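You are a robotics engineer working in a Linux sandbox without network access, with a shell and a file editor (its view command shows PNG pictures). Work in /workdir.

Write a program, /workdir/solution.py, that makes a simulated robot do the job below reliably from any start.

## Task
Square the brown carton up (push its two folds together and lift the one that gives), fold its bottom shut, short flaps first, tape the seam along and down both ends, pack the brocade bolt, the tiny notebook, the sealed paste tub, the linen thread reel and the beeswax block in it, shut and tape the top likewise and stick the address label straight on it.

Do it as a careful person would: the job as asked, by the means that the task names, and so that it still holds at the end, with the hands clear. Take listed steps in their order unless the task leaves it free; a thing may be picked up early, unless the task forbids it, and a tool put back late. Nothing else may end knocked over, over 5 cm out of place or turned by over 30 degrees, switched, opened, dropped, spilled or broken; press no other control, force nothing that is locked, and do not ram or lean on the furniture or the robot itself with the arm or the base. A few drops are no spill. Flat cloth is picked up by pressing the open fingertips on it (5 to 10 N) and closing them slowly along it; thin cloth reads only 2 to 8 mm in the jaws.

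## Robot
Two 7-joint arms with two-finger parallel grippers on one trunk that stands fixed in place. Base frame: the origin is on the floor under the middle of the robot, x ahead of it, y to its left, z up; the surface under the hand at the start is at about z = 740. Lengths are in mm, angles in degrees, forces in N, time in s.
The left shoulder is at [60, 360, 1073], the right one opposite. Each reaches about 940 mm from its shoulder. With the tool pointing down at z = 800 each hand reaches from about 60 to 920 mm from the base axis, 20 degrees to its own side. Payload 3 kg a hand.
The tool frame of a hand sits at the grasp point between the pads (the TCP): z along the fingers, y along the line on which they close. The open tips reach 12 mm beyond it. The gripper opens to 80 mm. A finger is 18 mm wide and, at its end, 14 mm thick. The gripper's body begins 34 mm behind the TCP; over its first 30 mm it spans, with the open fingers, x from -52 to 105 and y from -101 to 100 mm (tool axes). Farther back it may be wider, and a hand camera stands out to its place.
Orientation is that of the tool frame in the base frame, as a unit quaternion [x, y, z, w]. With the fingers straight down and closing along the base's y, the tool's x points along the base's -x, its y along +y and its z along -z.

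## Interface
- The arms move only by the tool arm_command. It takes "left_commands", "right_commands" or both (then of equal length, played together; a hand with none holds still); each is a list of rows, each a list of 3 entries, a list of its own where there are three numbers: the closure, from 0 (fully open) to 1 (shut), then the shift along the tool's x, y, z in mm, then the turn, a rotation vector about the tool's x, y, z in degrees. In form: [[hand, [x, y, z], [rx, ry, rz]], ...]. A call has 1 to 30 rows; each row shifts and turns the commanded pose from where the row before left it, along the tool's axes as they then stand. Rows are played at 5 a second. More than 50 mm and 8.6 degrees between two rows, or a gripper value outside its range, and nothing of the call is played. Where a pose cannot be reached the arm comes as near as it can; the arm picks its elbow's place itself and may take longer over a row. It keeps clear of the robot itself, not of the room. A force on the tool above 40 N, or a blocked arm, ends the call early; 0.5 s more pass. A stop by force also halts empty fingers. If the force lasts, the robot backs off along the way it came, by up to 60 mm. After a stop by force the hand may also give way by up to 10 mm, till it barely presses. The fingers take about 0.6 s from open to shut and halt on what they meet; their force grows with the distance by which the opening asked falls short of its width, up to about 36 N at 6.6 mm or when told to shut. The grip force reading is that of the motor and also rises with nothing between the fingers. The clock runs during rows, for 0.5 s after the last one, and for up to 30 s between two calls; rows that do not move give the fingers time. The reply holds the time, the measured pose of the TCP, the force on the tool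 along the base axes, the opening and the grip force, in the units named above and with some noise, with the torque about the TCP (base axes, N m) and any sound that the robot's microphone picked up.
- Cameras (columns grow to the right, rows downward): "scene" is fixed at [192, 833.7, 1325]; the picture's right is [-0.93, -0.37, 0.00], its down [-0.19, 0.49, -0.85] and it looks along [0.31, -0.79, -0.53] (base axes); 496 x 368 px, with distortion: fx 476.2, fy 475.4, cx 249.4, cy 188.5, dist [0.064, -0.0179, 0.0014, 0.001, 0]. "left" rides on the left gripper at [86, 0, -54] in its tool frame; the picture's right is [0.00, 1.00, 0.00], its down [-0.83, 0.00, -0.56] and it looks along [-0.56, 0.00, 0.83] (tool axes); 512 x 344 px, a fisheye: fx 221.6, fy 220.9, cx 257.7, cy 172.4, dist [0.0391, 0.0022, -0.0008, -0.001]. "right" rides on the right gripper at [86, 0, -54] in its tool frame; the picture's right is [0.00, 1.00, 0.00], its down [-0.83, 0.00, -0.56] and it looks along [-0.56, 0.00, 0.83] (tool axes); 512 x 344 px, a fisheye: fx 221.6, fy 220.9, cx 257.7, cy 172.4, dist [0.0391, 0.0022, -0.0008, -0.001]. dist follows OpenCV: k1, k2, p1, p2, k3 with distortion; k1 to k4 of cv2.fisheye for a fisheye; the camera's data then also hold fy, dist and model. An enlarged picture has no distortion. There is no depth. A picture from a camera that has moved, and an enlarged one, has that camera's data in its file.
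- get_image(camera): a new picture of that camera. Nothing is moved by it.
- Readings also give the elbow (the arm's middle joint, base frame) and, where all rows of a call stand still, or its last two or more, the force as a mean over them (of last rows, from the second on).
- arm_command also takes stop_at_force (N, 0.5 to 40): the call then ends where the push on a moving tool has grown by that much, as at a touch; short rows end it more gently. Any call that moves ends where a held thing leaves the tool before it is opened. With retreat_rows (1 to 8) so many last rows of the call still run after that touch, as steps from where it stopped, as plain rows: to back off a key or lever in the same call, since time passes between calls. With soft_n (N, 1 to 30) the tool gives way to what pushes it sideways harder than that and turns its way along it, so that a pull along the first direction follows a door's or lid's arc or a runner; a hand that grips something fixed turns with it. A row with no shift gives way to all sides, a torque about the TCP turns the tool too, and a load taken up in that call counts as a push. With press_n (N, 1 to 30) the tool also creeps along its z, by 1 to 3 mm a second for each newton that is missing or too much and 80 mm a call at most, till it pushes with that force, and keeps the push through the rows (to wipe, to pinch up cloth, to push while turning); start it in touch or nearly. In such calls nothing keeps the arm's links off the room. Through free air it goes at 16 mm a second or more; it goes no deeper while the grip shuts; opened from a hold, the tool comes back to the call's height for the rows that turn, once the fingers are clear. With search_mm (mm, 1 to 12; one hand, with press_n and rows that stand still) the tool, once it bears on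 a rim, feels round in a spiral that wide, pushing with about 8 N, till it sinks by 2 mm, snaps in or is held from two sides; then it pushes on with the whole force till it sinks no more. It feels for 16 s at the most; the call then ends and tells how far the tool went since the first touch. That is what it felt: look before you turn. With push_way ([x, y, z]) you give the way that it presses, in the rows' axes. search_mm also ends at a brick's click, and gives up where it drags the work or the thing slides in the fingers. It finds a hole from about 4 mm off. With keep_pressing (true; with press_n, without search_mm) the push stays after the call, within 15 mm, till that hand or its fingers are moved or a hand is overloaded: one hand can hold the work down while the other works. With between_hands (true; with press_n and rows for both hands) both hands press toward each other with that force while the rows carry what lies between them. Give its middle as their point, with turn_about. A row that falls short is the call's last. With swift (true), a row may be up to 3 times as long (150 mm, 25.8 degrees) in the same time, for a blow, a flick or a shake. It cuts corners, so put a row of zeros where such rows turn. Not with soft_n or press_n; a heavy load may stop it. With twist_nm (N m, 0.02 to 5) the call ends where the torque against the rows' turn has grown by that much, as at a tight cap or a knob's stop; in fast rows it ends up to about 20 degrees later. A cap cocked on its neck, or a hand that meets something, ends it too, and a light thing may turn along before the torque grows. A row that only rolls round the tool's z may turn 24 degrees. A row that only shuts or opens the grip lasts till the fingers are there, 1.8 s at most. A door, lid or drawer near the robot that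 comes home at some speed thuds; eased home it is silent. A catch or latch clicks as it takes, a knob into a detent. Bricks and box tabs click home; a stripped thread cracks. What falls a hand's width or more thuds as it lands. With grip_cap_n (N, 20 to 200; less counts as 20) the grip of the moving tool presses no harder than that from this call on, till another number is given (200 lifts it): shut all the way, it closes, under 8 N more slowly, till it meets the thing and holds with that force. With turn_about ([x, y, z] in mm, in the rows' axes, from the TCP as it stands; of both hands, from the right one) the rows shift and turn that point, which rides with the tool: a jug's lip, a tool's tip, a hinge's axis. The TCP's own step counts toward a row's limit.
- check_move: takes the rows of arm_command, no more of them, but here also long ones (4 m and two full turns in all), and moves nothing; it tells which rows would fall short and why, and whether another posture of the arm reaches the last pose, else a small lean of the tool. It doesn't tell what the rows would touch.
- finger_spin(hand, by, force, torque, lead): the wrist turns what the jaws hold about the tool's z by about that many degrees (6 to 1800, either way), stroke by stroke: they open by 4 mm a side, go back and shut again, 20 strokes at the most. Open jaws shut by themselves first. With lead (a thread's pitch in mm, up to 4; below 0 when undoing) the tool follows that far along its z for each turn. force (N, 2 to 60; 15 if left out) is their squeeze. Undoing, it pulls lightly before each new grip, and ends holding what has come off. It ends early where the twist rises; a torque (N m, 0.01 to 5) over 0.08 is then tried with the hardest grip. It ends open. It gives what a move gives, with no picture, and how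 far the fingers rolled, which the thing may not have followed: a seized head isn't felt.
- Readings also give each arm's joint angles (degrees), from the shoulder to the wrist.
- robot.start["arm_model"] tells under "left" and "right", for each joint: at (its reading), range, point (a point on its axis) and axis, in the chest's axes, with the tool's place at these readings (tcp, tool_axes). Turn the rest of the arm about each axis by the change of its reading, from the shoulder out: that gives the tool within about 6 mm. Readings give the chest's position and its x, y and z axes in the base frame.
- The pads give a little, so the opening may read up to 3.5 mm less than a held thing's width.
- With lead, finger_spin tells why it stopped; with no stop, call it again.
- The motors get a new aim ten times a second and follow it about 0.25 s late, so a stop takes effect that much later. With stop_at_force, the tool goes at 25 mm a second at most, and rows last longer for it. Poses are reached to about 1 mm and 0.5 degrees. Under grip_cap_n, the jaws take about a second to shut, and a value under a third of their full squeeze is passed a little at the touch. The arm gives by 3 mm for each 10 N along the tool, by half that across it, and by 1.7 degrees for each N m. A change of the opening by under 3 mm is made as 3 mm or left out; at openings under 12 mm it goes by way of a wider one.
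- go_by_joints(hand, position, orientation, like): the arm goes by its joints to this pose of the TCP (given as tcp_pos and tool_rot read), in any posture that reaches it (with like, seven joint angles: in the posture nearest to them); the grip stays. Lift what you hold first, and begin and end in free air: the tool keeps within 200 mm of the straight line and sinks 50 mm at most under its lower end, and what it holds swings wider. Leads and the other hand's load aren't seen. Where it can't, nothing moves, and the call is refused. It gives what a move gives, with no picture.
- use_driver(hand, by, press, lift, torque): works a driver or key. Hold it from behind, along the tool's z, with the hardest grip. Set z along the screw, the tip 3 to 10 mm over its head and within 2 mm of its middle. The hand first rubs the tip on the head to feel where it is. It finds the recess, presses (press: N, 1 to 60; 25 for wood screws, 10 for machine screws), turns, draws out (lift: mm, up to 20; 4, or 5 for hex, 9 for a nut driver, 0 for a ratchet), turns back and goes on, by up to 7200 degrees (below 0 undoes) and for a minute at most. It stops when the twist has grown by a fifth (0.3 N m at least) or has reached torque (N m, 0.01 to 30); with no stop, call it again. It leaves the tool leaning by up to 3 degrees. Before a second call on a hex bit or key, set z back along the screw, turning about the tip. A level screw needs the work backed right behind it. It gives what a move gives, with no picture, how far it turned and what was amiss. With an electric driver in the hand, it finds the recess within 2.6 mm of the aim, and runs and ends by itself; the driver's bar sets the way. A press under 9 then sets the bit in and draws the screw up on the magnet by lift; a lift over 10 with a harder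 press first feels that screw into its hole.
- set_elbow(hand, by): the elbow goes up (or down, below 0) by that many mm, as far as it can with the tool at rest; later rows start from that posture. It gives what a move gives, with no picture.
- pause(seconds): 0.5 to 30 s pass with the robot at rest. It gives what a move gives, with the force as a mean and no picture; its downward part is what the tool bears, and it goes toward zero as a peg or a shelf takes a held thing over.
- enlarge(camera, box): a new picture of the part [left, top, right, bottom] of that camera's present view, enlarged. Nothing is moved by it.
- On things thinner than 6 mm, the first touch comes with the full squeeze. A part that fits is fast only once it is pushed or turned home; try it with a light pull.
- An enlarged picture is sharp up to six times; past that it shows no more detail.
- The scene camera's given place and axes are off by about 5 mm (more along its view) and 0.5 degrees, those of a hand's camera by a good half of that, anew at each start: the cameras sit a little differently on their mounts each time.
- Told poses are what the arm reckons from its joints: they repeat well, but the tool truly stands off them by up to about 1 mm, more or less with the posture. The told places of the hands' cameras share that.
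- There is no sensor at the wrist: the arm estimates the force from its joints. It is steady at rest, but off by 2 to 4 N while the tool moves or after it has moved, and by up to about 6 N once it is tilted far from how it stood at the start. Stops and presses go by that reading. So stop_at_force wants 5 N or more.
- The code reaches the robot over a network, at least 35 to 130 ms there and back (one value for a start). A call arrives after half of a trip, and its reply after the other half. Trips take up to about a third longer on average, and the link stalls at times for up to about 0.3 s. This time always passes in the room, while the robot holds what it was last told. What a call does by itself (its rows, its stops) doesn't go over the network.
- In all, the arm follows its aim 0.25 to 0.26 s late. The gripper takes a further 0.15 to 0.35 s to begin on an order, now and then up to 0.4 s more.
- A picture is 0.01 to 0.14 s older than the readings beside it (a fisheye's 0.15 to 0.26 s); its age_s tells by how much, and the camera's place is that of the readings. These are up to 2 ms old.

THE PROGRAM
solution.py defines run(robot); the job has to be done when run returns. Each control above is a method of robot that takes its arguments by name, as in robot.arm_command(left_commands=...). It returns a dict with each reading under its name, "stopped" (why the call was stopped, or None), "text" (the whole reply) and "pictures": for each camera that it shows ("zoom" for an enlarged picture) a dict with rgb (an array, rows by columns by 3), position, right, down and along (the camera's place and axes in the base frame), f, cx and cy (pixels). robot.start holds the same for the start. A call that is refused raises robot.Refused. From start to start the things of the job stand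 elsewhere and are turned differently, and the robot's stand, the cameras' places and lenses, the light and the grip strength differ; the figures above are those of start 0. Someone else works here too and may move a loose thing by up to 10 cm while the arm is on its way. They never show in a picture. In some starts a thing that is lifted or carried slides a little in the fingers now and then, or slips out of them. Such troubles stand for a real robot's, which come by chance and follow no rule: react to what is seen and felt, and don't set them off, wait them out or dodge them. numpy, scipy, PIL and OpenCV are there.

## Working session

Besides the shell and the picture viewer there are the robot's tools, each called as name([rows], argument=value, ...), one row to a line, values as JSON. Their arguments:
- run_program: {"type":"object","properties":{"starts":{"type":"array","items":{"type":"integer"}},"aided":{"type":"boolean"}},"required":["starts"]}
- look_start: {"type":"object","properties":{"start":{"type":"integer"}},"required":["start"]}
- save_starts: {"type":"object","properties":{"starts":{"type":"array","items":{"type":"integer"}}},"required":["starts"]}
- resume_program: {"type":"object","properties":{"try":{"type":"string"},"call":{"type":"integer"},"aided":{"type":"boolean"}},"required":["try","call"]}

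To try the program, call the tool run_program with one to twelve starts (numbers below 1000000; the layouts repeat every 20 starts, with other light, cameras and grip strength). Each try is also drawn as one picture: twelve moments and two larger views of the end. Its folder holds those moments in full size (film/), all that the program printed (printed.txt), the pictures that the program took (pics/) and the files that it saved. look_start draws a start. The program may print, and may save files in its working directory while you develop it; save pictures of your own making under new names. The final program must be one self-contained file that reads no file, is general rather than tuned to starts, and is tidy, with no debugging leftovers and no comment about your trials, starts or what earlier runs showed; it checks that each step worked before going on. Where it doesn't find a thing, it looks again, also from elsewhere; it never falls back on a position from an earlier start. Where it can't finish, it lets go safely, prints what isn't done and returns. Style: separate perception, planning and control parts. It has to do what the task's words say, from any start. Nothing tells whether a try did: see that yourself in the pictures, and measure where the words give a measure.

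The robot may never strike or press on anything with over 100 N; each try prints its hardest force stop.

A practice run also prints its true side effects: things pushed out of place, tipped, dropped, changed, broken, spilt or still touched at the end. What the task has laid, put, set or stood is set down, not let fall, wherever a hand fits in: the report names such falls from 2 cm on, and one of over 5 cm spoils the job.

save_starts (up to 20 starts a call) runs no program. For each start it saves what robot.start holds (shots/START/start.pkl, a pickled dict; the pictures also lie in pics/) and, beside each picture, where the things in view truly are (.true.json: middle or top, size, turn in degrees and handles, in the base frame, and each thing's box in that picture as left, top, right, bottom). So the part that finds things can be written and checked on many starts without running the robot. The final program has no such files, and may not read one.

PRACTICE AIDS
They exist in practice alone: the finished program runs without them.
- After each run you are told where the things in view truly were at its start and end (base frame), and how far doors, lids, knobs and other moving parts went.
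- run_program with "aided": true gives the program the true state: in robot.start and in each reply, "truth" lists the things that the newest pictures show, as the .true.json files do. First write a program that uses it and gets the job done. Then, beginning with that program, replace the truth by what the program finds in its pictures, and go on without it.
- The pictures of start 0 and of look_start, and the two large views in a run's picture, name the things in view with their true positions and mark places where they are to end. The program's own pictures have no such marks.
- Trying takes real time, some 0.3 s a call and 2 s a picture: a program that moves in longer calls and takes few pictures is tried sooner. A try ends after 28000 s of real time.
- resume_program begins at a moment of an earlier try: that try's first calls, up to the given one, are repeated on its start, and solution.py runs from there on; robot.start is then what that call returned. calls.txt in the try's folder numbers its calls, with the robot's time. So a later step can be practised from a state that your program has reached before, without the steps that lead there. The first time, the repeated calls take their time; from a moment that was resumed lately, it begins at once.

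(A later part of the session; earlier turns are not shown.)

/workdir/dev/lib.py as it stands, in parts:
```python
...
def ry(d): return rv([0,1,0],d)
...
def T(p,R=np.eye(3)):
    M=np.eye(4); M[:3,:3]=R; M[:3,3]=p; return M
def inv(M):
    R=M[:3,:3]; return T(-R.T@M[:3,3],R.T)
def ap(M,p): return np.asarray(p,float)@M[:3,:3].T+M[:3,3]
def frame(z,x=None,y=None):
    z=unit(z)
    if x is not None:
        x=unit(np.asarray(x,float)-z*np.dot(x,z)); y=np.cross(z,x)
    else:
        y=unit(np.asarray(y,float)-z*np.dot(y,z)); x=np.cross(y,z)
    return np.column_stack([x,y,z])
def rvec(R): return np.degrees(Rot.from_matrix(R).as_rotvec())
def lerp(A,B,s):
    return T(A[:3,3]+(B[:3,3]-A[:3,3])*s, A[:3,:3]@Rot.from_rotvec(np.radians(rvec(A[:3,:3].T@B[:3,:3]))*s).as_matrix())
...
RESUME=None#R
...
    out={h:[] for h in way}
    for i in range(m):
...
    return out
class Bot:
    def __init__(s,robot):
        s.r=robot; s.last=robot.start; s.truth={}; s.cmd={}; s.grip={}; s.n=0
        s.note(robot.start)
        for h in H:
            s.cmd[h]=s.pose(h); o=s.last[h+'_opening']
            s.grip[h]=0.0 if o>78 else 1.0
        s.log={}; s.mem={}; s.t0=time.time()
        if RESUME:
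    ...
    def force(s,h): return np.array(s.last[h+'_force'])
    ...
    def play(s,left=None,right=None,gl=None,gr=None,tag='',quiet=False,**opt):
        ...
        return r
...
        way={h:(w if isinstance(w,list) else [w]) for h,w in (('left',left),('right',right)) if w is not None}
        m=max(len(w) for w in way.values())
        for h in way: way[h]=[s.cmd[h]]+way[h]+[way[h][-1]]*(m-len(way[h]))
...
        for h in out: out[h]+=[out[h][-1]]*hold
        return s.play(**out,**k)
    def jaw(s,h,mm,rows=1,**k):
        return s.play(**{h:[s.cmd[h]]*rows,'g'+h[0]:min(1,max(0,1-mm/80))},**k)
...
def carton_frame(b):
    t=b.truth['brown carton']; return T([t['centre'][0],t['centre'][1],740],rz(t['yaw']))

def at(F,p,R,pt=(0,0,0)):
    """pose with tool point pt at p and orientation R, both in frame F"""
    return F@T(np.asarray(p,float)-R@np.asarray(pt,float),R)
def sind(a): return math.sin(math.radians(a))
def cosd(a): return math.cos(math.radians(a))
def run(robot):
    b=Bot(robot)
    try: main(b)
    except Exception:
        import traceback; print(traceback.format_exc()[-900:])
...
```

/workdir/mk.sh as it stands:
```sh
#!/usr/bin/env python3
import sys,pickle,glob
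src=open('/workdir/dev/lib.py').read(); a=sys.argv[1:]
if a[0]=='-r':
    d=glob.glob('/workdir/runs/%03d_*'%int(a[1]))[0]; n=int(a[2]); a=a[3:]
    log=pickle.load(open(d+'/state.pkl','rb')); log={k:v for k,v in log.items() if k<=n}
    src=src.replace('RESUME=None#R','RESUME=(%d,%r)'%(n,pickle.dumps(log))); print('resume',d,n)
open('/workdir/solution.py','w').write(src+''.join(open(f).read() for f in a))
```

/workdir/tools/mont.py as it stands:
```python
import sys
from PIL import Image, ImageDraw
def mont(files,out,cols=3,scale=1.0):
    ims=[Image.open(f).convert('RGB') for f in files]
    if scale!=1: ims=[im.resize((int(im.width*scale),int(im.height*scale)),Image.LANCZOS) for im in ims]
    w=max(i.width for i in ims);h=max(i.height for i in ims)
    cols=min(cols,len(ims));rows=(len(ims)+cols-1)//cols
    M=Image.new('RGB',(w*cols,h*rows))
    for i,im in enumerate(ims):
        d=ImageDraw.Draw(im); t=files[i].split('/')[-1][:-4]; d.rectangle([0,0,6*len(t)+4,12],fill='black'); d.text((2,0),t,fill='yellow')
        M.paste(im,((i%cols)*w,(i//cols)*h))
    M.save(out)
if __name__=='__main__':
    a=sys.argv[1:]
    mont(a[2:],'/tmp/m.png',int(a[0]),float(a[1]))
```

```bash
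cd /workdir
python3 - <<'E'
s=open('dev/lib.py').read()
a=s.index("    def go(s,"); e=s.index("    def jaw(")
s=s[:a]+'''    def go(s,left=None,right=None,mm=45,deg=8,hold=0,land=8,**k):
        way={h:(w if isinstance(w,list) else [w]) for h,w in (('left',left),('right',right)) if w is not None}
        m=max(len(w) for w in way.values())
        for h in way: way[h]=[s.cmd[h]]+way[h]+[way[h][-1]]*(m-len(way[h]))
        out=sample(way,mm,deg,land)
        for h in out: out[h]+=[out[h][-1]]*hold
        return s.play(**out,**k)
'''+s[e:]
s=s.replace("class Bot:",'''def sample(way,mm,deg,land=8,acc=14):
    ws=list(way.values()); m=len(ws[0])-1
    D=[np.array([w[i+1][:3,3]-w[i][:3,3] for w in ws]) for i in range(m)]
    L=[max(np.linalg.norm(D[i],axis=1).max(),max(np.linalg.norm(rvec(w[i][:3,:3].T@w[i+1][:3,:3])) for w in ws)*mm/deg,1e-3) for i in range(m)]
    v=[acc]+[min(mm,acc/max(1e-3,np.linalg.norm(D[i+1]/L[i+1]-D[i]/L[i],axis=1).max())) for i in range(m-1)]+[land]
    for i in range(m-1,0,-1): v[i]=min(v[i],math.sqrt(v[i+1]**2+2*acc*L[i]))
    out={h:[] for h in way}
    for i in range(m):
        x=np.linspace(0,L[i],41); c=(x[1:]+x[:-1])/2
        sp=np.minimum(mm,np.minimum(np.sqrt(v[i]**2+2*acc*c),np.sqrt((v[i+1]*.5)**2+2*acc*.6*(L[i]-c)) if i==m-1 else np.sqrt(v[i+1]**2+2*acc*(L[i]-c))))
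        t=np.concatenate([[0],np.cumsum(np.diff(x)/sp)]); n=max(1,math.ceil(t[-1]-1e-3))
        for f in np.interp(np.arange(1,n+1)/n*t[-1],t,x)/L[i]:
            for h,w in way.items(): out[h].append(lerp(w[i],w[i+1],f))
    return out
class Bot:''')
s=s.replace("print('real %.0f s'%(time.time()-b.t0))","print('real %.0f s, began at %.0f'%(time.time()-b.t0,b.t0%10000))")
open('dev/lib.py','w').write(s)
E
cat > dev/e8.py <<'E'
def main(b):
    b.pic('scene')
    C=carton_frame(b)
    RL=frame([0,0,-1],x=[-1,0,0])
    def L(d,t,z):
        P=at(C,[-110+d,0,0],ry(-t)@RL,[-9,0,9]); P[2,3]=740+z+12*cosd(t)+6*abs(sind(t)); return P
    def R(d,t,z,up=0): return at(C,[260-d,0,z+3+up],ry(t)@RL,[9,0,9])
    wall=lambda: b.truth['brown carton left wall']['now']
    b.go(left=[L(-15,0,100),L(-8,0,4)],right=[R(-15,0,100),R(-8,0,4)],gl=1,gr=1,hold=1)
    first=True
    for tl,zl,tr,zr in ((0,1.5,0,2),(0,-1,0,2),(0,-1,0,5),(5,-1,0,2),(0,-1,8,5),(0,-1,-8,2),(-5,-1,0,2)):
        b.go(left=[L(-4,tl,2),L(-1,tl,2),L(-1,tl,zl)],right=[R(-4,tr,zr),R(-2,tr,zr)],mm=6,quiet=True)
        b.go(left=L(2.5,tl,zl),right=[R(2.5,tr,zr),R(2.5,tr,zr,9)],mm=5,quiet=True)
        o='%s: %.1f/%d F%.0f'%((tl,zl,tr,zr),wall(),b.truth['brown carton']['tilt'],(b.force('left')-b.force('right'))[1]/2)
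        for d in (5,7.5,10,13):
            if wall()>3: break
            b.go(left=L(d,tl,zl),right=R(d,tr,zr,9),mm=5,quiet=True)
            o+=' | %.1f/%d F%.0f'%(wall(),b.truth['brown carton']['tilt'],(b.force('left')-b.force('right'))[1]/2)
        b.go(left=[L(3,tl,zl),L(3,tl,zl),L(-1,tl,zl),L(-3,tl,2)],right=[R(3,tr,zr,9),R(3,tr,zr,-1),R(-2,tr,zr,-1),R(-4,tr,zr)],mm=10,quiet=True)
        print(o,'back',wall(),ap(inv(C),b.truth['brown carton']['centre']),'Lz',b.force('left')[2])
        C=carton_frame(b)
E
./mk.sh dev/e8.py
```

```text
(no output)
```

run_program(starts=[8,3], aided=true)

```text
start 8: the program ran to its end; ended at 51 s after 48 calls; force stops 1, the hardest at 40 N; side effects: none; picture: runs/010_start8/film.png
truly, at the start (base frame, mm): brown carton middle [559.0, 103.0, 742.0], turned -85.0 degrees; brocade bolt middle [663.0, 420.0, 758.0], turned -89.0 degrees; brown carton inside top [514.0, 99.0, 818.0], turned -85.0 degrees; tiny notebook middle [707.0, 324.0, 755.0], turned -95.0 degrees; sealed paste tub middle [602.0, 326.0, 765.0], turned -91.0 degrees; linen thread reel middle [496.0, 323.0, 765.0], turned -91.0 degrees; beeswax block middle [523.0, 418.0, 756.0], turned -83.0 degrees; address label middle [614.0, -414.0, 821.0], turned -95.0 degrees; brown carton back bottom flap middle [482.0, -54.0, 751.0], turned to 0.0 degrees (shut 90.0, open 0.0); brown carton right bottom flap middle [489.0, -89.0, 744.0], turned to -0.0 degrees (shut 90.0, open 0.0); brown carton back wall middle [571.0, -47.0, 751.0], turned to 178.0 degrees (shut 90.0, open 0.0); goods board middle [597.0, 376.0, 743.0], turned -91.0 degrees; brown carton front bottom flap middle [470.0, 96.0, 742.0], turned to 0.0 degrees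 (shut 90.0, open 0.0); brown carton back top flap middle [659.0, -40.0, 751.0], turned to 0.0 degrees (shut 90.0, open 0.0); brown carton left bottom flap middle [471.0, 131.0, 748.0], turned to 0.0 degrees (shut 90.0, open 0.0); brown carton left wall middle [556.0, 138.0, 748.0], turned to 2.0 degrees (shut 90.0, open 0.0)
truly, at the end (base frame, mm): brown carton middle [557.0, 103.0, 742.0], turned -85.0 degrees; brocade bolt middle [663.0, 420.0, 758.0], turned -89.0 degrees; brown carton inside top [513.0, 98.0, 818.0], turned -85.0 degrees; tiny notebook middle [707.0, 324.0, 755.0], turned -95.0 degrees; sealed paste tub middle [602.0, 326.0, 765.0], turned -91.0 degrees; linen thread reel middle [496.0, 323.0, 765.0], turned -91.0 degrees; beeswax block middle [523.0, 418.0, 756.0], turned -83.0 degrees; address label middle [614.0, -414.0, 821.0], turned -95.0 degrees; brown carton left wall middle [554.0, 137.0, 748.0], turned to 2.0 degrees (shut 90.0, open 0.0); brown carton left top flap middle [638.0, 145.0, 748.0], turned to 0.0 degrees (shut 90.0, open 0.0); brown carton back wall middle [571.0, -47.0, 751.0], turned to 178.0 degrees (shut 90.0, open 0.0); brown carton right bottom flap middle [489.0, -89.0, 744.0], turned to -0.0 degrees (shut 90.0, open 0.0); brown carton left bottom flap middle [469.0, 130.0, 748.0], turned to 0.0 degrees (shut 90.0, open 0.0); red tape gun middle [637.0, -262.0, 775.0], turned -5.0 degrees; brown carton front top flap middle [646.0, 111.0, 742.0], turned to 0.0 degrees (shut 90.0, open 0.0); brown carton back top flap middle [659.0, -39.0, 751.0], turned to 0.0 degrees (shut 90.0, open 0.0)
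truly, parts that move: brown carton back bottom flap turns from 90 (shut) to 0 (open) degrees: 0 at the start, 0 to 0 on the way, 0 at the end; brown carton right bottom flap turns from 90 (shut) to 0 (open) degrees: -0 at the start, -0 to -0 on the way, -0 at the end; brown carton back wall turns from 90 (shut) to 0 (open) degrees: 178 at the start, 175.4 to 178 on the way, 178 at the end; brown carton front bottom flap turns from 90 (shut) to 0 (open) degrees: 0 at the start, 0 to 0 on the way, -0 at the end; brown carton back top flap turns from 90 (shut) to 0 (open) degrees: 0 at the start, 0 to 0 on the way, 0 at the end; brown carton left bottom flap turns from 90 (shut) to 0 (open) degrees: 0 at the start, 0 to 0 on the way, 0 at the end; brown carton left wall turns from 90 (shut) to 0 (open) degrees: 2 at the start, 2 to 4.6 on the way, 2 at the end; brown carton left top flap turns from 90 (shut) to 0 (open) degrees: 0 at the start, 0 to 0 on the way, 0 at the end
#2  t=4 |L e(-0 -0 -1) F(-0 0 1) o0 |R e(-0 -0 -0) F(0 1 -0) o0
(0, 1.5, 0, 2): 2.0/1 F5 | 2.0/1 F11 | 2.0/1 F15 | 3.6/0 F22 back 2.0 [-0.1 -1.   2. ] Lz 0.7
#9  t=12 |L e(-0 -0 1) F(1 0 0) o0 |R e(-0 0 -0) F(1 2 -2) o0 STOP:stopped in row 3 (left hand): the force on the tool passed its limit at 40 N (the readings are from after the stop); the commanded pose is now the measured one
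(0, -1, 0, 2): 2.0/1 F5 | 2.0/1 F10 | 2.0/1 F16 | 2.0/1 F21 | 3.7/0 F27 back 2.0 [-0.  0.  2.] Lz 0.6
(0, -1, 0, 5): 2.0/1 F6 | 2.0/1 F11 | 3.1/1 F16 back 2.0 [-0.1 -1.   2. ] Lz -0.3
(5, -1, 0, 2): 2.0/1 F7 | 2.0/0 F12 | 3.0/0 F16 | 2.7/0 F22 | 2.7/0 F28 back 2.0 [0.1 1.  2. ] Lz -0.8
(0, -1, 8, 5): 2.0/2 F7 | 2.0/2 F11 | 2.0/2 F16 | 2.0/2 F22 | 2.0/2 F28 back 2.0 [-0.  0.  2.] Lz 0.6
(0, -1, -8, 2): 2.0/1 F7 | 2.0/1 F12 | 2.0/1 F17 | 2.0/1 F22 | 4.6/0 F28 back 2.0 [-0.  0.  2.] Lz 0.9
(-5, -1, 0, 2): 2.0/1 F6 | 2.0/1 F10 | 2.0/1 F16 | 2.0/1 F21 | 3.9/0 F27 back 2.0 [-0.1 -1.   2. ] Lz -0.1
real 142 s, began at 9614

start 3: the program ran to its end; ended at 48 s after 45 calls; force stops 0; side effects: none; picture: runs/010_start3/film.png
truly, at the start (base frame, mm): brown carton middle [514.0, 154.0, 742.0], turned -93.0 degrees; brocade bolt middle [597.0, 565.0, 758.0], turned -66.0 degrees; brown carton inside top [470.0, 156.0, 818.0], turned -93.0 degrees; tiny notebook middle [674.0, 493.0, 755.0], turned -72.0 degrees; sealed paste tub middle [576.0, 454.0, 765.0], turned -68.0 degrees; linen thread reel middle [481.0, 410.0, 765.0], turned -68.0 degrees; beeswax block middle [469.0, 508.0, 756.0], turned -60.0 degrees; address label middle [494.0, -366.0, 821.0], turned -89.0 degrees; brown carton back top flap middle [596.0, 0.0, 751.0], turned to 0.0 degrees (shut 90.0, open 0.0); brown carton back wall middle [507.0, 4.0, 751.0], turned to 178.0 degrees (shut 90.0, open 0.0); brown carton front top flap middle [603.0, 149.0, 742.0], turned to 0.0 degrees (shut 90.0, open 0.0); brown carton back bottom flap middle [419.0, 8.0, 751.0], turned to 0.0 degrees (shut 90.0, open 0.0); brown carton left top flap middle [601.0, 185.0, 748.0], turned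 to 0.0 degrees (shut 90.0, open 0.0); carton leaflet middle [834.0, 72.0, 873.0], turned -95.0 degrees; brown carton left wall middle [516.0, 189.0, 748.0], turned to 2.0 degrees (shut 90.0, open 0.0); red tape gun middle [501.0, -212.0, 775.0], turned 1.0 degrees
truly, at the end (base frame, mm): brown carton middle [512.0, 158.0, 742.0], turned -93.0 degrees; brocade bolt middle [597.0, 565.0, 758.0], turned -66.0 degrees; brown carton inside top [468.0, 160.0, 818.0], turned -93.0 degrees; tiny notebook middle [674.0, 493.0, 755.0], turned -72.0 degrees; sealed paste tub middle [576.0, 454.0, 765.0], turned -68.0 degrees; linen thread reel middle [481.0, 410.0, 765.0], turned -68.0 degrees; beeswax block middle [469.0, 508.0, 756.0], turned -60.0 degrees; address label middle [494.0, -366.0, 821.0], turned -89.0 degrees; brown carton left wall middle [514.0, 193.0, 748.0], turned to 2.0 degrees (shut 90.0, open 0.0); brown carton left top flap middle [599.0, 189.0, 748.0], turned to 0.0 degrees (shut 90.0, open 0.0); brown carton right bottom flap middle [418.0, -22.0, 744.0], turned to 0.0 degrees (shut 90.0, open 0.0); brown carton left bottom flap middle [429.0, 197.0, 748.0], turned to 0.0 degrees (shut 90.0, open 0.0); brown carton back wall middle [505.0, 8.0, 751.0], turned to 178.0 degrees (shut 90.0, open 0.0); red tape gun middle [506.0, -241.0, 775.0], turned 3.0 degrees; brown carton front top flap middle [601.0, 154.0, 742.0], turned to 0.0 degrees (shut 90.0, open 0.0); brown carton back bottom flap middle [416.0, 13.0, 751.0], turned to 0.0 degrees (shut 90.0, open 0.0)
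truly, parts that move: brown carton back top flap turns from 90 (shut) to 0 (open) degrees: 0 at the start, 0 to 0 on the way, 0 at the end; brown carton back wall turns from 90 (shut) to 0 (open) degrees: 178 at the start, 175.7 to 178 on the way, 178 at the end; brown carton front top flap turns from 90 (shut) to 0 (open) degrees: 0 at the start, 0 to 0 on the way, 0 at the end; brown carton back bottom flap turns from 90 (shut) to 0 (open) degrees: 0 at the start, 0 to 0 on the way, 0 at the end; brown carton left top flap turns from 90 (shut) to 0 (open) degrees: 0 at the start, 0 to 0 on the way, 0 at the end; brown carton left wall turns from 90 (shut) to 0 (open) degrees: 2 at the start, 2 to 4.3 on the way, 2 at the end; brown carton left bottom flap turns from 90 (shut) to 0 (open) degrees: 0 at the start, 0 to 0 on the way, 0 at the end; brown carton front bottom flap turns from 90 (shut) to 0 (open) degrees: 0 at the start, 0 to 0 on the way, 0 at the end
#2  t=4 |L e(0 0 0) F(0 -0 -0) o0 |R e(0 -0 -1) F(-1 -3 0) o0
(0, 1.5, 0, 2): 2.0/1 F4 | 2.0/1 F9 | 2.0/1 F15 | 3.7/0 F21 back 2.0 [-1.  -0.1  2. ] Lz -1.6
(0, -1, 0, 2): 2.0/1 F4 | 2.0/1 F8 | 2.0/1 F16 | 2.1/1 F21 | 3.5/0 F29 back 2.0 [-1.  -0.1  2. ] Lz -2.7
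(0, -1, 0, 5): 2.0/1 F4 | 2.0/1 F9 | 3.7/0 F16 back 2.0 [-0.1  1.   2. ] Lz -1.8
(5, -1, 0, 2): 2.0/1 F4 | 2.0/1 F10 | 2.0/1 F16 | 3.1/0 F22 back 2.0 [ 0. -0.  2.] Lz -2.3
(0, -1, 8, 5): 2.0/0 F5 | 2.0/0 F10 | 3.2/0 F16 back 2.0 [-0.9 -1.1  2. ] Lz -2.5
(0, -1, -8, 2): 2.0/1 F5 | 2.0/1 F9 | 2.0/1 F16 | 2.0/1 F21 | 4.3/0 F28 back 2.0 [-0.9 -1.1  2. ] Lz -1.9
(-5, -1, 0, 2): 2.0/1 F5 | 2.0/1 F11 | 2.0/1 F16 | 2.0/0 F22 | 3.0/0 F28 back 2.0 [ 0.1 -1.   2. ] Lz -2.8
real 144 s, began at 9614
```

```bash
cd /workdir; ls; cat mk.sh; cat dev/lib.py
```

```text
dev
mk.sh
pics
runs
shots
solution.py
start0
tools
#!/usr/bin/env python3
import sys,pickle,glob
src=open('/workdir/dev/lib.py').read(); a=sys.argv[1:]
if a[0]=='-r':
    d=glob.glob('/workdir/runs/%03d_*'%int(a[1]))[0]; n=int(a[2]); a=a[3:]
    log=pickle.load(open(d+'/state.pkl','rb')); log={k:v for k,v in log.items() if k<=n}
    src=src.replace('RESUME=None#R','RESUME=(%d,%r)'%(n,pickle.dumps(log))); print('resume',d,n)
open('/workdir/solution.py','w').write(src+''.join(open(f).read() for f in a))
import math, time, pickle
import numpy as np
import cv2
from scipy.spatial.transform import Rotation as Rot

def rv(axis, deg):
    a=np.asarray(axis,float); return Rot.from_rotvec(a/np.linalg.norm(a)*math.radians(deg)).as_matrix()
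def rz(d): return rv([0,0,1],d)
def ry(d): return rv([0,1,0],d)
def rx(d): return rv([1,0,0],d)
def V(*a): return np.array(a,float)
def unit(v): v=np.asarray(v,float); return v/np.linalg.norm(v)
DOWN=np.diag([-1.,1.,-1.])
def T(p,R=np.eye(3)):
    M=np.eye(4); M[:3,:3]=R; M[:3,3]=p; return M
def inv(M):
    R=M[:3,:3]; return T(-R.T@M[:3,3],R.T)
def ap(M,p): return np.asarray(p,float)@M[:3,:3].T+M[:3,3]
def frame(z,x=None,y=None):
    z=unit(z)
    if x is not None:
        x=unit(np.asarray(x,float)-z*np.dot(x,z)); y=np.cross(z,x)
    else:
        y=unit(np.asarray(y,float)-z*np.dot(y,z)); x=np.cross(y,z)
    return np.column_stack([x,y,z])
def rvec(R): return np.degrees(Rot.from_matrix(R).as_rotvec())
def lerp(A,B,s):
    return T(A[:3,3]+(B[:3,3]-A[:3,3])*s, A[:3,:3]@Rot.from_rotvec(np.radians(rvec(A[:3,:3].T@B[:3,:3]))*s).as_matrix())
def nsteps(A,B,mm,deg):
    return max(1,math.ceil(np.linalg.norm(B[:3,3]-A[:3,3])/mm-1e-6),math.ceil(np.linalg.norm(rvec(A[:3,:3].T@B[:3,:3]))/deg-1e-6))
np.set_printoptions(precision=1,suppress=True,linewidth=200)
H=('left','right')
RESUME=None#R
def sample(way,mm,deg,land=8,acc=14):
    ws=list(way.values()); m=len(ws[0])-1
    D=[np.array([w[i+1][:3,3]-w[i][:3,3] for w in ws]) for i in range(m)]
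    L=[max(np.linalg.norm(D[i],axis=1).max(),max(np.linalg.norm(rvec(w[i][:3,:3].T@w[i+1][:3,:3])) for w in ws)*mm/deg,1e-3) for i in range(m)]
    v=[acc]+[min(mm,acc/max(1e-3,np.linalg.norm(D[i+1]/L[i+1]-D[i]/L[i],axis=1).max())) for i in range(m-1)]+[land]
    for i in range(m-1,0,-1): v[i]=min(v[i],math.sqrt(v[i+1]**2+2*acc*L[i]))
    out={h:[] for h in way}
    for i in range(m):
        x=np.linspace(0,L[i],41); c=(x[1:]+x[:-1])/2
        sp=np.minimum(mm,np.minimum(np.sqrt(v[i]**2+2*acc*c),np.sqrt((v[i+1]*.5)**2+2*acc*.6*(L[i]-c)) if i==m-1 else np.sqrt(v[i+1]**2+2*acc*(L[i]-c))))
        t=np.concatenate([[0],np.cumsum(np.diff(x)/sp)]); n=max(1,math.ceil(t[-1]-1e-3))
        for f in np.interp(np.arange(1,n+1)/n*t[-1],t,x)/L[i]:
            for h,w in way.items(): out[h].append(lerp(w[i],w[i+1],f))
    return out
class Bot:
    def __init__(s,robot):
        s.r=robot; s.last=robot.start; s.truth={}; s.cmd={}; s.grip={}; s.n=0
        s.note(robot.start)
        for h in H:
            s.cmd[h]=s.pose(h); o=s.last[h+'_opening']
            s.grip[h]=0.0 if o>78 else 1.0
        s.log={}; s.mem={}; s.t0=time.time()
        if RESUME:
            s.n,s.log=RESUME[0],pickle.loads(RESUME[1]); cmd,grip,mem=s.log[s.n]
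            s.cmd={h:np.array(v) for h,v in cmd.items()}; s.grip=dict(grip); s.mem=pickle.loads(mem)
            for t in s.truth.values(): t['n']=s.n
    def keep(s):
        s.log[s.n]=({h:v.tolist() for h,v in s.cmd.items()},dict(s.grip),pickle.dumps(s.mem))
    def note(s,r):
        if 'left_tcp_pos' in r: s.last=r
        if 'truth' in r:
            tr=r['truth']
            if isinstance(tr,dict): tr=tr.get('things',tr)
            for t in tr:
                t=dict(t); t['n']=getattr(s,'n',0); s.truth[t['name']]=t
        return r
    def call(s,name,**k):
        s.n+=1
        return s.note(getattr(s.r,name)(**k))
    def pose(s,h): return T(s.last[h+'_tcp_pos'],Rot.from_quat(s.last[h+'_tool_rot']).as_matrix())
    def force(s,h): return np.array(s.last[h+'_force'])
    def show(s,tag=''):
        o='#%d %s t=%.0f'%(s.n,tag,s.last['clock'])
        for h in H:
            o+=' |%s e(%.0f %.0f %.0f) F(%.0f %.0f %.0f) o%.0f'%(h[0].upper(),*(s.pose(h)[:3,3]-s.cmd[h][:3,3]),*s.force(h),s.last[h+'_opening'])
        if s.last.get('stopped'): o+=' STOP:'+str(s.last['stopped'])
        for l in s.last['text'].split('\n'):
            if 'sound' in l.lower() or 'heard' in l.lower(): o+=' '+l
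        print(o)
    def play(s,left=None,right=None,gl=None,gr=None,tag='',quiet=False,**opt):
        paths={h:list(p) for h,p in (('left',left),('right',right)) if p is not None}
        n=max(len(p) for p in paths.values())
        g={'left':gl,'right':gr}
        for h in paths:
            paths[h]+= [paths[h][-1]]*(n-len(paths[h]))
            if g[h] is None: g[h]=s.grip[h]
            if np.isscalar(g[h]): g[h]=[g[h]]*n
        for i in range(0,n,30):
            k={}; s.keep()
            for h,p in paths.items():
                rows=[]; A=s.cmd[h]
                for j in range(i,min(n,i+30)):
                    D=inv(A)@p[j]; rows.append([float(g[h][j]),D[:3,3].tolist(),rvec(D[:3,:3]).tolist()]); A=p[j]
                k[h+'_commands']=rows; s.cmd[h]=A; s.grip[h]=float(rows[-1][0])
            r=s.call('arm_command',**k,**opt)
            if not quiet or r['stopped']: s.show(tag)
            if r['stopped'] or 'press_n' in opt or 'soft_n' in opt:
                for h in paths: s.cmd[h]=s.pose(h)
                if r['stopped']: return r
        return r
    def go(s,left=None,right=None,mm=45,deg=8,hold=0,land=8,**k):
        way={h:(w if isinstance(w,list) else [w]) for h,w in (('left',left),('right',right)) if w is not None}
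        m=max(len(w) for w in way.values())
        for h in way: way[h]=[s.cmd[h]]+way[h]+[way[h][-1]]*(m-len(way[h]))
        out=sample(way,mm,deg,land)
        for h in out: out[h]+=[out[h][-1]]*hold
        return s.play(**out,**k)
    def jaw(s,h,mm,rows=1,**k):
        return s.play(**{h:[s.cmd[h]]*rows,'g'+h[0]:min(1,max(0,1-mm/80))},**k)
    def pic(s,c): s.keep(); return s.call('get_image',camera=c)['pictures'][c]
    def zoom(s,c,box): s.keep(); return s.call('enlarge',camera=c,box=[int(b) for b in box])['pictures']['zoom']
    def pause(s,t,tag=''):
        s.keep(); r=s.call('pause',seconds=t); s.show(tag); return r
    def angles(s):
        c=s.truth.get('brown carton',{})
        print('     ',' '.join('%s=%.0f%s'%(''.join(w[0] for w in n.split()[2:4]),t['now'],'' if t['n']>=s.n else '?') for n,t in sorted(s.truth.items()) if 'moves' in t and n[13:] not in ('back wall',)), c.get('centre'),c.get('yaw'),c.get('tilt'))
def project(c,P):
    d=np.asarray(P,float)-c['position']; x,y,z=d@c['right'],d@c['down'],d@c['along']
    k=c.get('dist'); m=c.get('model')
    if m=='fisheye':
        r=np.hypot(x,y)+1e-9; th=np.arctan2(r,z); td=th*(1+k[0]*th**2+k[1]*th**4+k[2]*th**6+k[3]*th**8); a,b=x/r*td,y/r*td
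    else:
        a,b=x/z,y/z
        if k is not None:
            r2=a*a+b*b; g=1+k[0]*r2+k[1]*r2**2+k[4]*r2**3
            a,b=a*g+2*k[2]*a*b+k[3]*(r2+2*a*a), b*g+k[2]*(r2+2*b*b)+2*k[3]*a*b
    return np.stack([c['f']*a+c['cx'],c.get('fy',c['f'])*b+c['cy']],-1)
def zoom_at(b,cam,P,half):
    c=b.pic(cam) if cam!='scene' or not hasattr(b,'scene') else b.scene
    if cam=='scene': b.scene=c
    u,v=project(c,P); r=half*c['f']/np.linalg.norm(np.asarray(P)-c['position'])
    hh,ww=c['rgb'].shape[:2]
    return b.zoom(cam,[max(0,u-r),max(0,v-r*.7),min(ww,u+r),min(hh,v+r*.7)])
CAM=T([86,0,-54],np.column_stack([[0,1,0],[-0.8278,0,-0.561],[-0.561,0,0.8278]]))
def look_pose(target,dist,direction,xhint,off=15):
    """tool pose whose camera sees target along direction, `off` degrees above the picture's middle"""
    d=unit(direction); R=frame(d,x=xhint)@ry(34.1-off)
    return T(np.asarray(target)-d*dist-R@CAM[:3,3],R)
def carton_frame(b):
    t=b.truth['brown carton']; return T([t['centre'][0],t['centre'][1],740],rz(t['yaw']))

def at(F,p,R,pt=(0,0,0)):
    """pose with tool point pt at p and orientation R, both in frame F"""
    return F@T(np.asarray(p,float)-R@np.asarray(pt,float),R)
def sind(a): return math.sin(math.radians(a))
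def cosd(a): return math.cos(math.radians(a))
def run(robot):
    b=Bot(robot)
    try: main(b)
    except Exception:
        import traceback; print(traceback.format_exc()[-900:])
    b.keep(); pickle.dump(b.log,open('state.pkl','wb')); print('real %.0f s, began at %.0f'%(time.time()-b.t0,b.t0%10000))
```

```bash
cd /workdir; cat dev/e7.py; echo ------; cat dev/e8.py; ls runs; cat tools/geo.py tools/mont.py
```

```text
def square(b):
    C=carton_frame(b)
    RL=frame([0,0,-1],x=[-1,0,0]); RR=frame([0,0,-1],x=[1,0,0])
    def L(u,z): return at(C,[u,0,z],RL)
    def Rr(a,uh,d,tilt):
        P=V(uh+220+150*cosd(a)+3*sind(a),0,3+150*sind(a)-3*cosd(a)); dg=unit(P-V(uh,0,0))
        return at(C,P-d*dg,ry(-tilt)@RR,[-9,0,6.5])
    b.go(left=[L(-128,120),L(-128,14),L(-121,11)],right=[at(C,[276,0,120],ry(-8)@RR),Rr(2,-110,-9,8)@T([0,0,-2]),Rr(2,-110,-3,8)@T([0,0,-1.5])],gl=1,gr=1,mm=50,hold=1)
    b.go(left=L(-113,11),right=Rr(2,-110,6,8)@T([0,0,-1.5]),mm=4,hold=1); b.angles()
    b.go(right=[Rr(a,-110,6,8)@T([0,0,-1.5]) for a in (4,6,9,12)],hold=1); b.angles()
    if b.truth['brown carton left wall']['now']<5: return None
    b.go(left=[L(-117,11.5),L(-117,12.5),L(-117,14)],right=[Rr(a,-110,3,8) for a in (16,20,25)]); b.angles()
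    def uh(a): return max(-110,-119+52-55/math.tan(math.radians(a))+3/sind(a))
    b.go(right=[Rr(a,uh(a),2,8+(a-25)/65*22) for a in range(30,91,5)],hold=1); b.angles()
    return C,uh(90)+110
def main(b):
    b.pic('scene')
    r=square(b)
    if r is None: return
    C,s=r; C=C@T([s,0,0]); b.mem['C']=C
    b.pic('scene'); b.angles()
    RL=frame([0,0,-1],x=[-1,0,0])
    b.go(left=[T(C[:3,0]*-25+V(0,0,20))@b.cmd['left'],at(C,[-190,0,150],ry(-10)@RL),at(C,[-140,0,190],ry(-30)@RL,[0,0,12]),at(C,[-90,0,165],ry(-30)@RL,[0,0,12])],gl=0.4,mm=50); b.angles()
    b.go(left=at(C,[-90,0,156],ry(-30)@RL,[0,0,12]),mm=4,hold=2); b.angles()
    RD=frame([0,0,-1],x=[0,-1,0])
    def P(ang,r=35,lift=0,pitch=0):
        return at(C,[60,-52-r*cosd(ang)-lift*sind(ang),153+lift*cosd(ang)-r*sind(ang)],rx(pitch)@RD,[0,0,4])
    b.go(right=[T(C[:3,0]*20+V(0,0,40))@b.cmd['right'],P(0,35,50),P(0,35,16)],mm=50); b.pic('scene'); b.angles()
    for ang in (45,90,120):
        b.go(right=[P(x,35,12,max(0,x-75)) for x in range(15,ang+1,15)],hold=1,tag=str(ang)); b.angles()
        b.go(right=[P(x,35,14,max(0,x-75)) for x in range(ang-15,-1,-15)],hold=1); b.angles()
    b.pause(2); b.angles()
    b.go(left=T([0,0,40])@b.cmd['left'],hold=3); b.pic('scene'); b.angles()
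------
def main(b):
    b.pic('scene')
    C=carton_frame(b)
    RL=frame([0,0,-1],x=[-1,0,0])
    def L(d,t,z):
        P=at(C,[-110+d,0,0],ry(-t)@RL,[-9,0,9]); P[2,3]=740+z+12*cosd(t)+6*abs(sind(t)); return P
    def R(d,t,z,up=0): return at(C,[260-d,0,z+3+up],ry(t)@RL,[9,0,9])
    wall=lambda: b.truth['brown carton left wall']['now']
    b.go(left=[L(-15,0,100),L(-8,0,4)],right=[R(-15,0,100),R(-8,0,4)],gl=1,gr=1,hold=1)
    first=True
    for tl,zl,tr,zr in ((0,1.5,0,2),(0,-1,0,2),(0,-1,0,5),(5,-1,0,2),(0,-1,8,5),(0,-1,-8,2),(-5,-1,0,2)):
        b.go(left=[L(-4,tl,2),L(-1,tl,2),L(-1,tl,zl)],right=[R(-4,tr,zr),R(-2,tr,zr)],mm=6,quiet=True)
        b.go(left=L(2.5,tl,zl),right=[R(2.5,tr,zr),R(2.5,tr,zr,9)],mm=5,quiet=True)
        o='%s: %.1f/%d F%.0f'%((tl,zl,tr,zr),wall(),b.truth['brown carton']['tilt'],(b.force('left')-b.force('right'))[1]/2)
        for d in (5,7.5,10,13):
            if wall()>3: break
            b.go(left=L(d,tl,zl),right=R(d,tr,zr,9),mm=5,quiet=True)
            o+=' | %.1f/%d F%.0f'%(wall(),b.truth['brown carton']['tilt'],(b.force('left')-b.force('right'))[1]/2)
        b.go(left=[L(3,tl,zl),L(3,tl,zl),L(-1,tl,zl),L(-3,tl,2)],right=[R(3,tr,zr,9),R(3,tr,zr,-1),R(-2,tr,zr,-1),R(-4,tr,zr)],mm=10,quiet=True)
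        print(o,'back',wall(),ap(inv(C),b.truth['brown carton']['centre']),'Lz',b.force('left')[2])
        C=carton_frame(b)
002_start8
003_start0
004_start8
005_start8
006_start8
007_start8
008_start8
009_start13
009_start3
009_start8
010_start3
010_start8
import sys,json; sys.path.insert(0,'/workdir/dev')
from lib import *
def cam(f):
    f=f.replace('.png','').replace('.json','')
    c=json.load(open(f+'.json'))
    for k in ('position','right','down','along','dist'):
        if k in c: c[k]=np.array(c[k],float)
    c['rgb']=cv2.imread(f+'.png')[:,:,::-1].copy(); return c
def ray(c,uv):
    uv=np.asarray(uv,float); a=(uv[...,0]-c['cx'])/c['f']; b=(uv[...,1]-c['cy'])/c.get('fy',c['f']); k=c.get('dist')
    if c.get('model')=='fisheye':
        td=np.hypot(a,b)+1e-12; th=td.copy()
        for _ in range(8): th=td/(1+k[0]*th**2+k[1]*th**4+k[2]*th**6+k[3]*th**8)
        x,y,z=a/td*np.sin(th),b/td*np.sin(th),np.cos(th)
    else:
        x,y=a,b
        if k is not None:
            for _ in range(8):
                r2=x*x+y*y; g=1+k[0]*r2+k[1]*r2**2+k[4]*r2**3
                x,y=(a-2*k[2]*x*y-k[3]*(r2+2*x*x))/g,(b-k[2]*(r2+2*y*y)-2*k[3]*x*y)/g
        z=np.ones_like(x)
    d=x[...,None]*c['right']+y[...,None]*c['down']+z[...,None]*c['along']
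    return d/np.linalg.norm(d,axis=-1,keepdims=True)
def onz(c,uv,z):
    d=ray(c,uv); return c['position']+d*((z-c['position'][2])/d[...,2])[...,None]
def tri(*obs):
    A=np.zeros((3,3));B=np.zeros(3)
    for c,uv in obs:
        d=ray(c,uv); M=np.eye(3)-np.outer(d,d); A+=M;B+=M@c['position']
    p=np.linalg.solve(A,B); return p,[round(float(np.linalg.norm(project(c,p)-uv)),1) for c,uv in obs]
def ortho(c,M,x0,x1,y0,y1,s=4,grid=10):
    """plane z=0 of frame M; columns x, rows -y"""
    xs=x0+(np.arange(int((x1-x0)*s))+.5)/s; ys=y1-(np.arange(int((y1-y0)*s))+.5)/s
    X,Y=np.meshgrid(xs,ys); P=ap(M,np.stack([X,Y,0*X],-1)); uv=project(c,P).astype(np.float32)
    im=cv2.remap(c['rgb'],uv[...,0],uv[...,1],cv2.INTER_CUBIC)
    if grid:
        o=im.copy()
        for x in range(int(np.ceil(x0/grid))*grid,int(x1),grid):
            cv2.line(o,(int((x-x0)*s),0),(int((x-x0)*s),im.shape[0]),(0,255,255),1)
        for y in range(int(np.ceil(y0/grid))*grid,int(y1),grid):
            cv2.line(o,(0,int((y1-y)*s)),(im.shape[1],int((y1-y)*s)),(0,255,255),1)
        im=cv2.addWeighted(im,.75,o,.25,0)
        for x in range(int(np.ceil(x0/grid/2))*grid*2,int(x1),grid*2): cv2.putText(im,str(x),(int((x-x0)*s),10),0,.35,(255,255,0))
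        for y in range(int(np.ceil(y0/grid/2))*grid*2,int(y1),grid*2): cv2.putText(im,str(y),(0,int((y1-y)*s)),0,.35,(255,255,0))
    return im
def save(im,f='/tmp/m.png'): cv2.imwrite(f,im[:,:,::-1])
import sys
from PIL import Image, ImageDraw
def mont(files,out,cols=3,scale=1.0):
    ims=[Image.open(f).convert('RGB') for f in files]
    if scale!=1: ims=[im.resize((int(im.width*scale),int(im.height*scale)),Image.LANCZOS) for im in ims]
    w=max(i.width for i in ims);h=max(i.height for i in ims)
    cols=min(cols,len(ims));rows=(len(ims)+cols-1)//cols
    M=Image.new('RGB',(w*cols,h*rows))
    for i,im in enumerate(ims):
        d=ImageDraw.Draw(im); t=files[i].split('/')[-1][:-4]; d.rectangle([0,0,6*len(t)+4,12],fill='black'); d.text((2,0),t,fill='yellow')
        M.paste(im,((i%cols)*w,(i//cols)*h))
    M.save(out)
if __name__=='__main__':
    a=sys.argv[1:]
    mont(a[2:],'/tmp/m.png',int(a[0]),float(a[1]))
```

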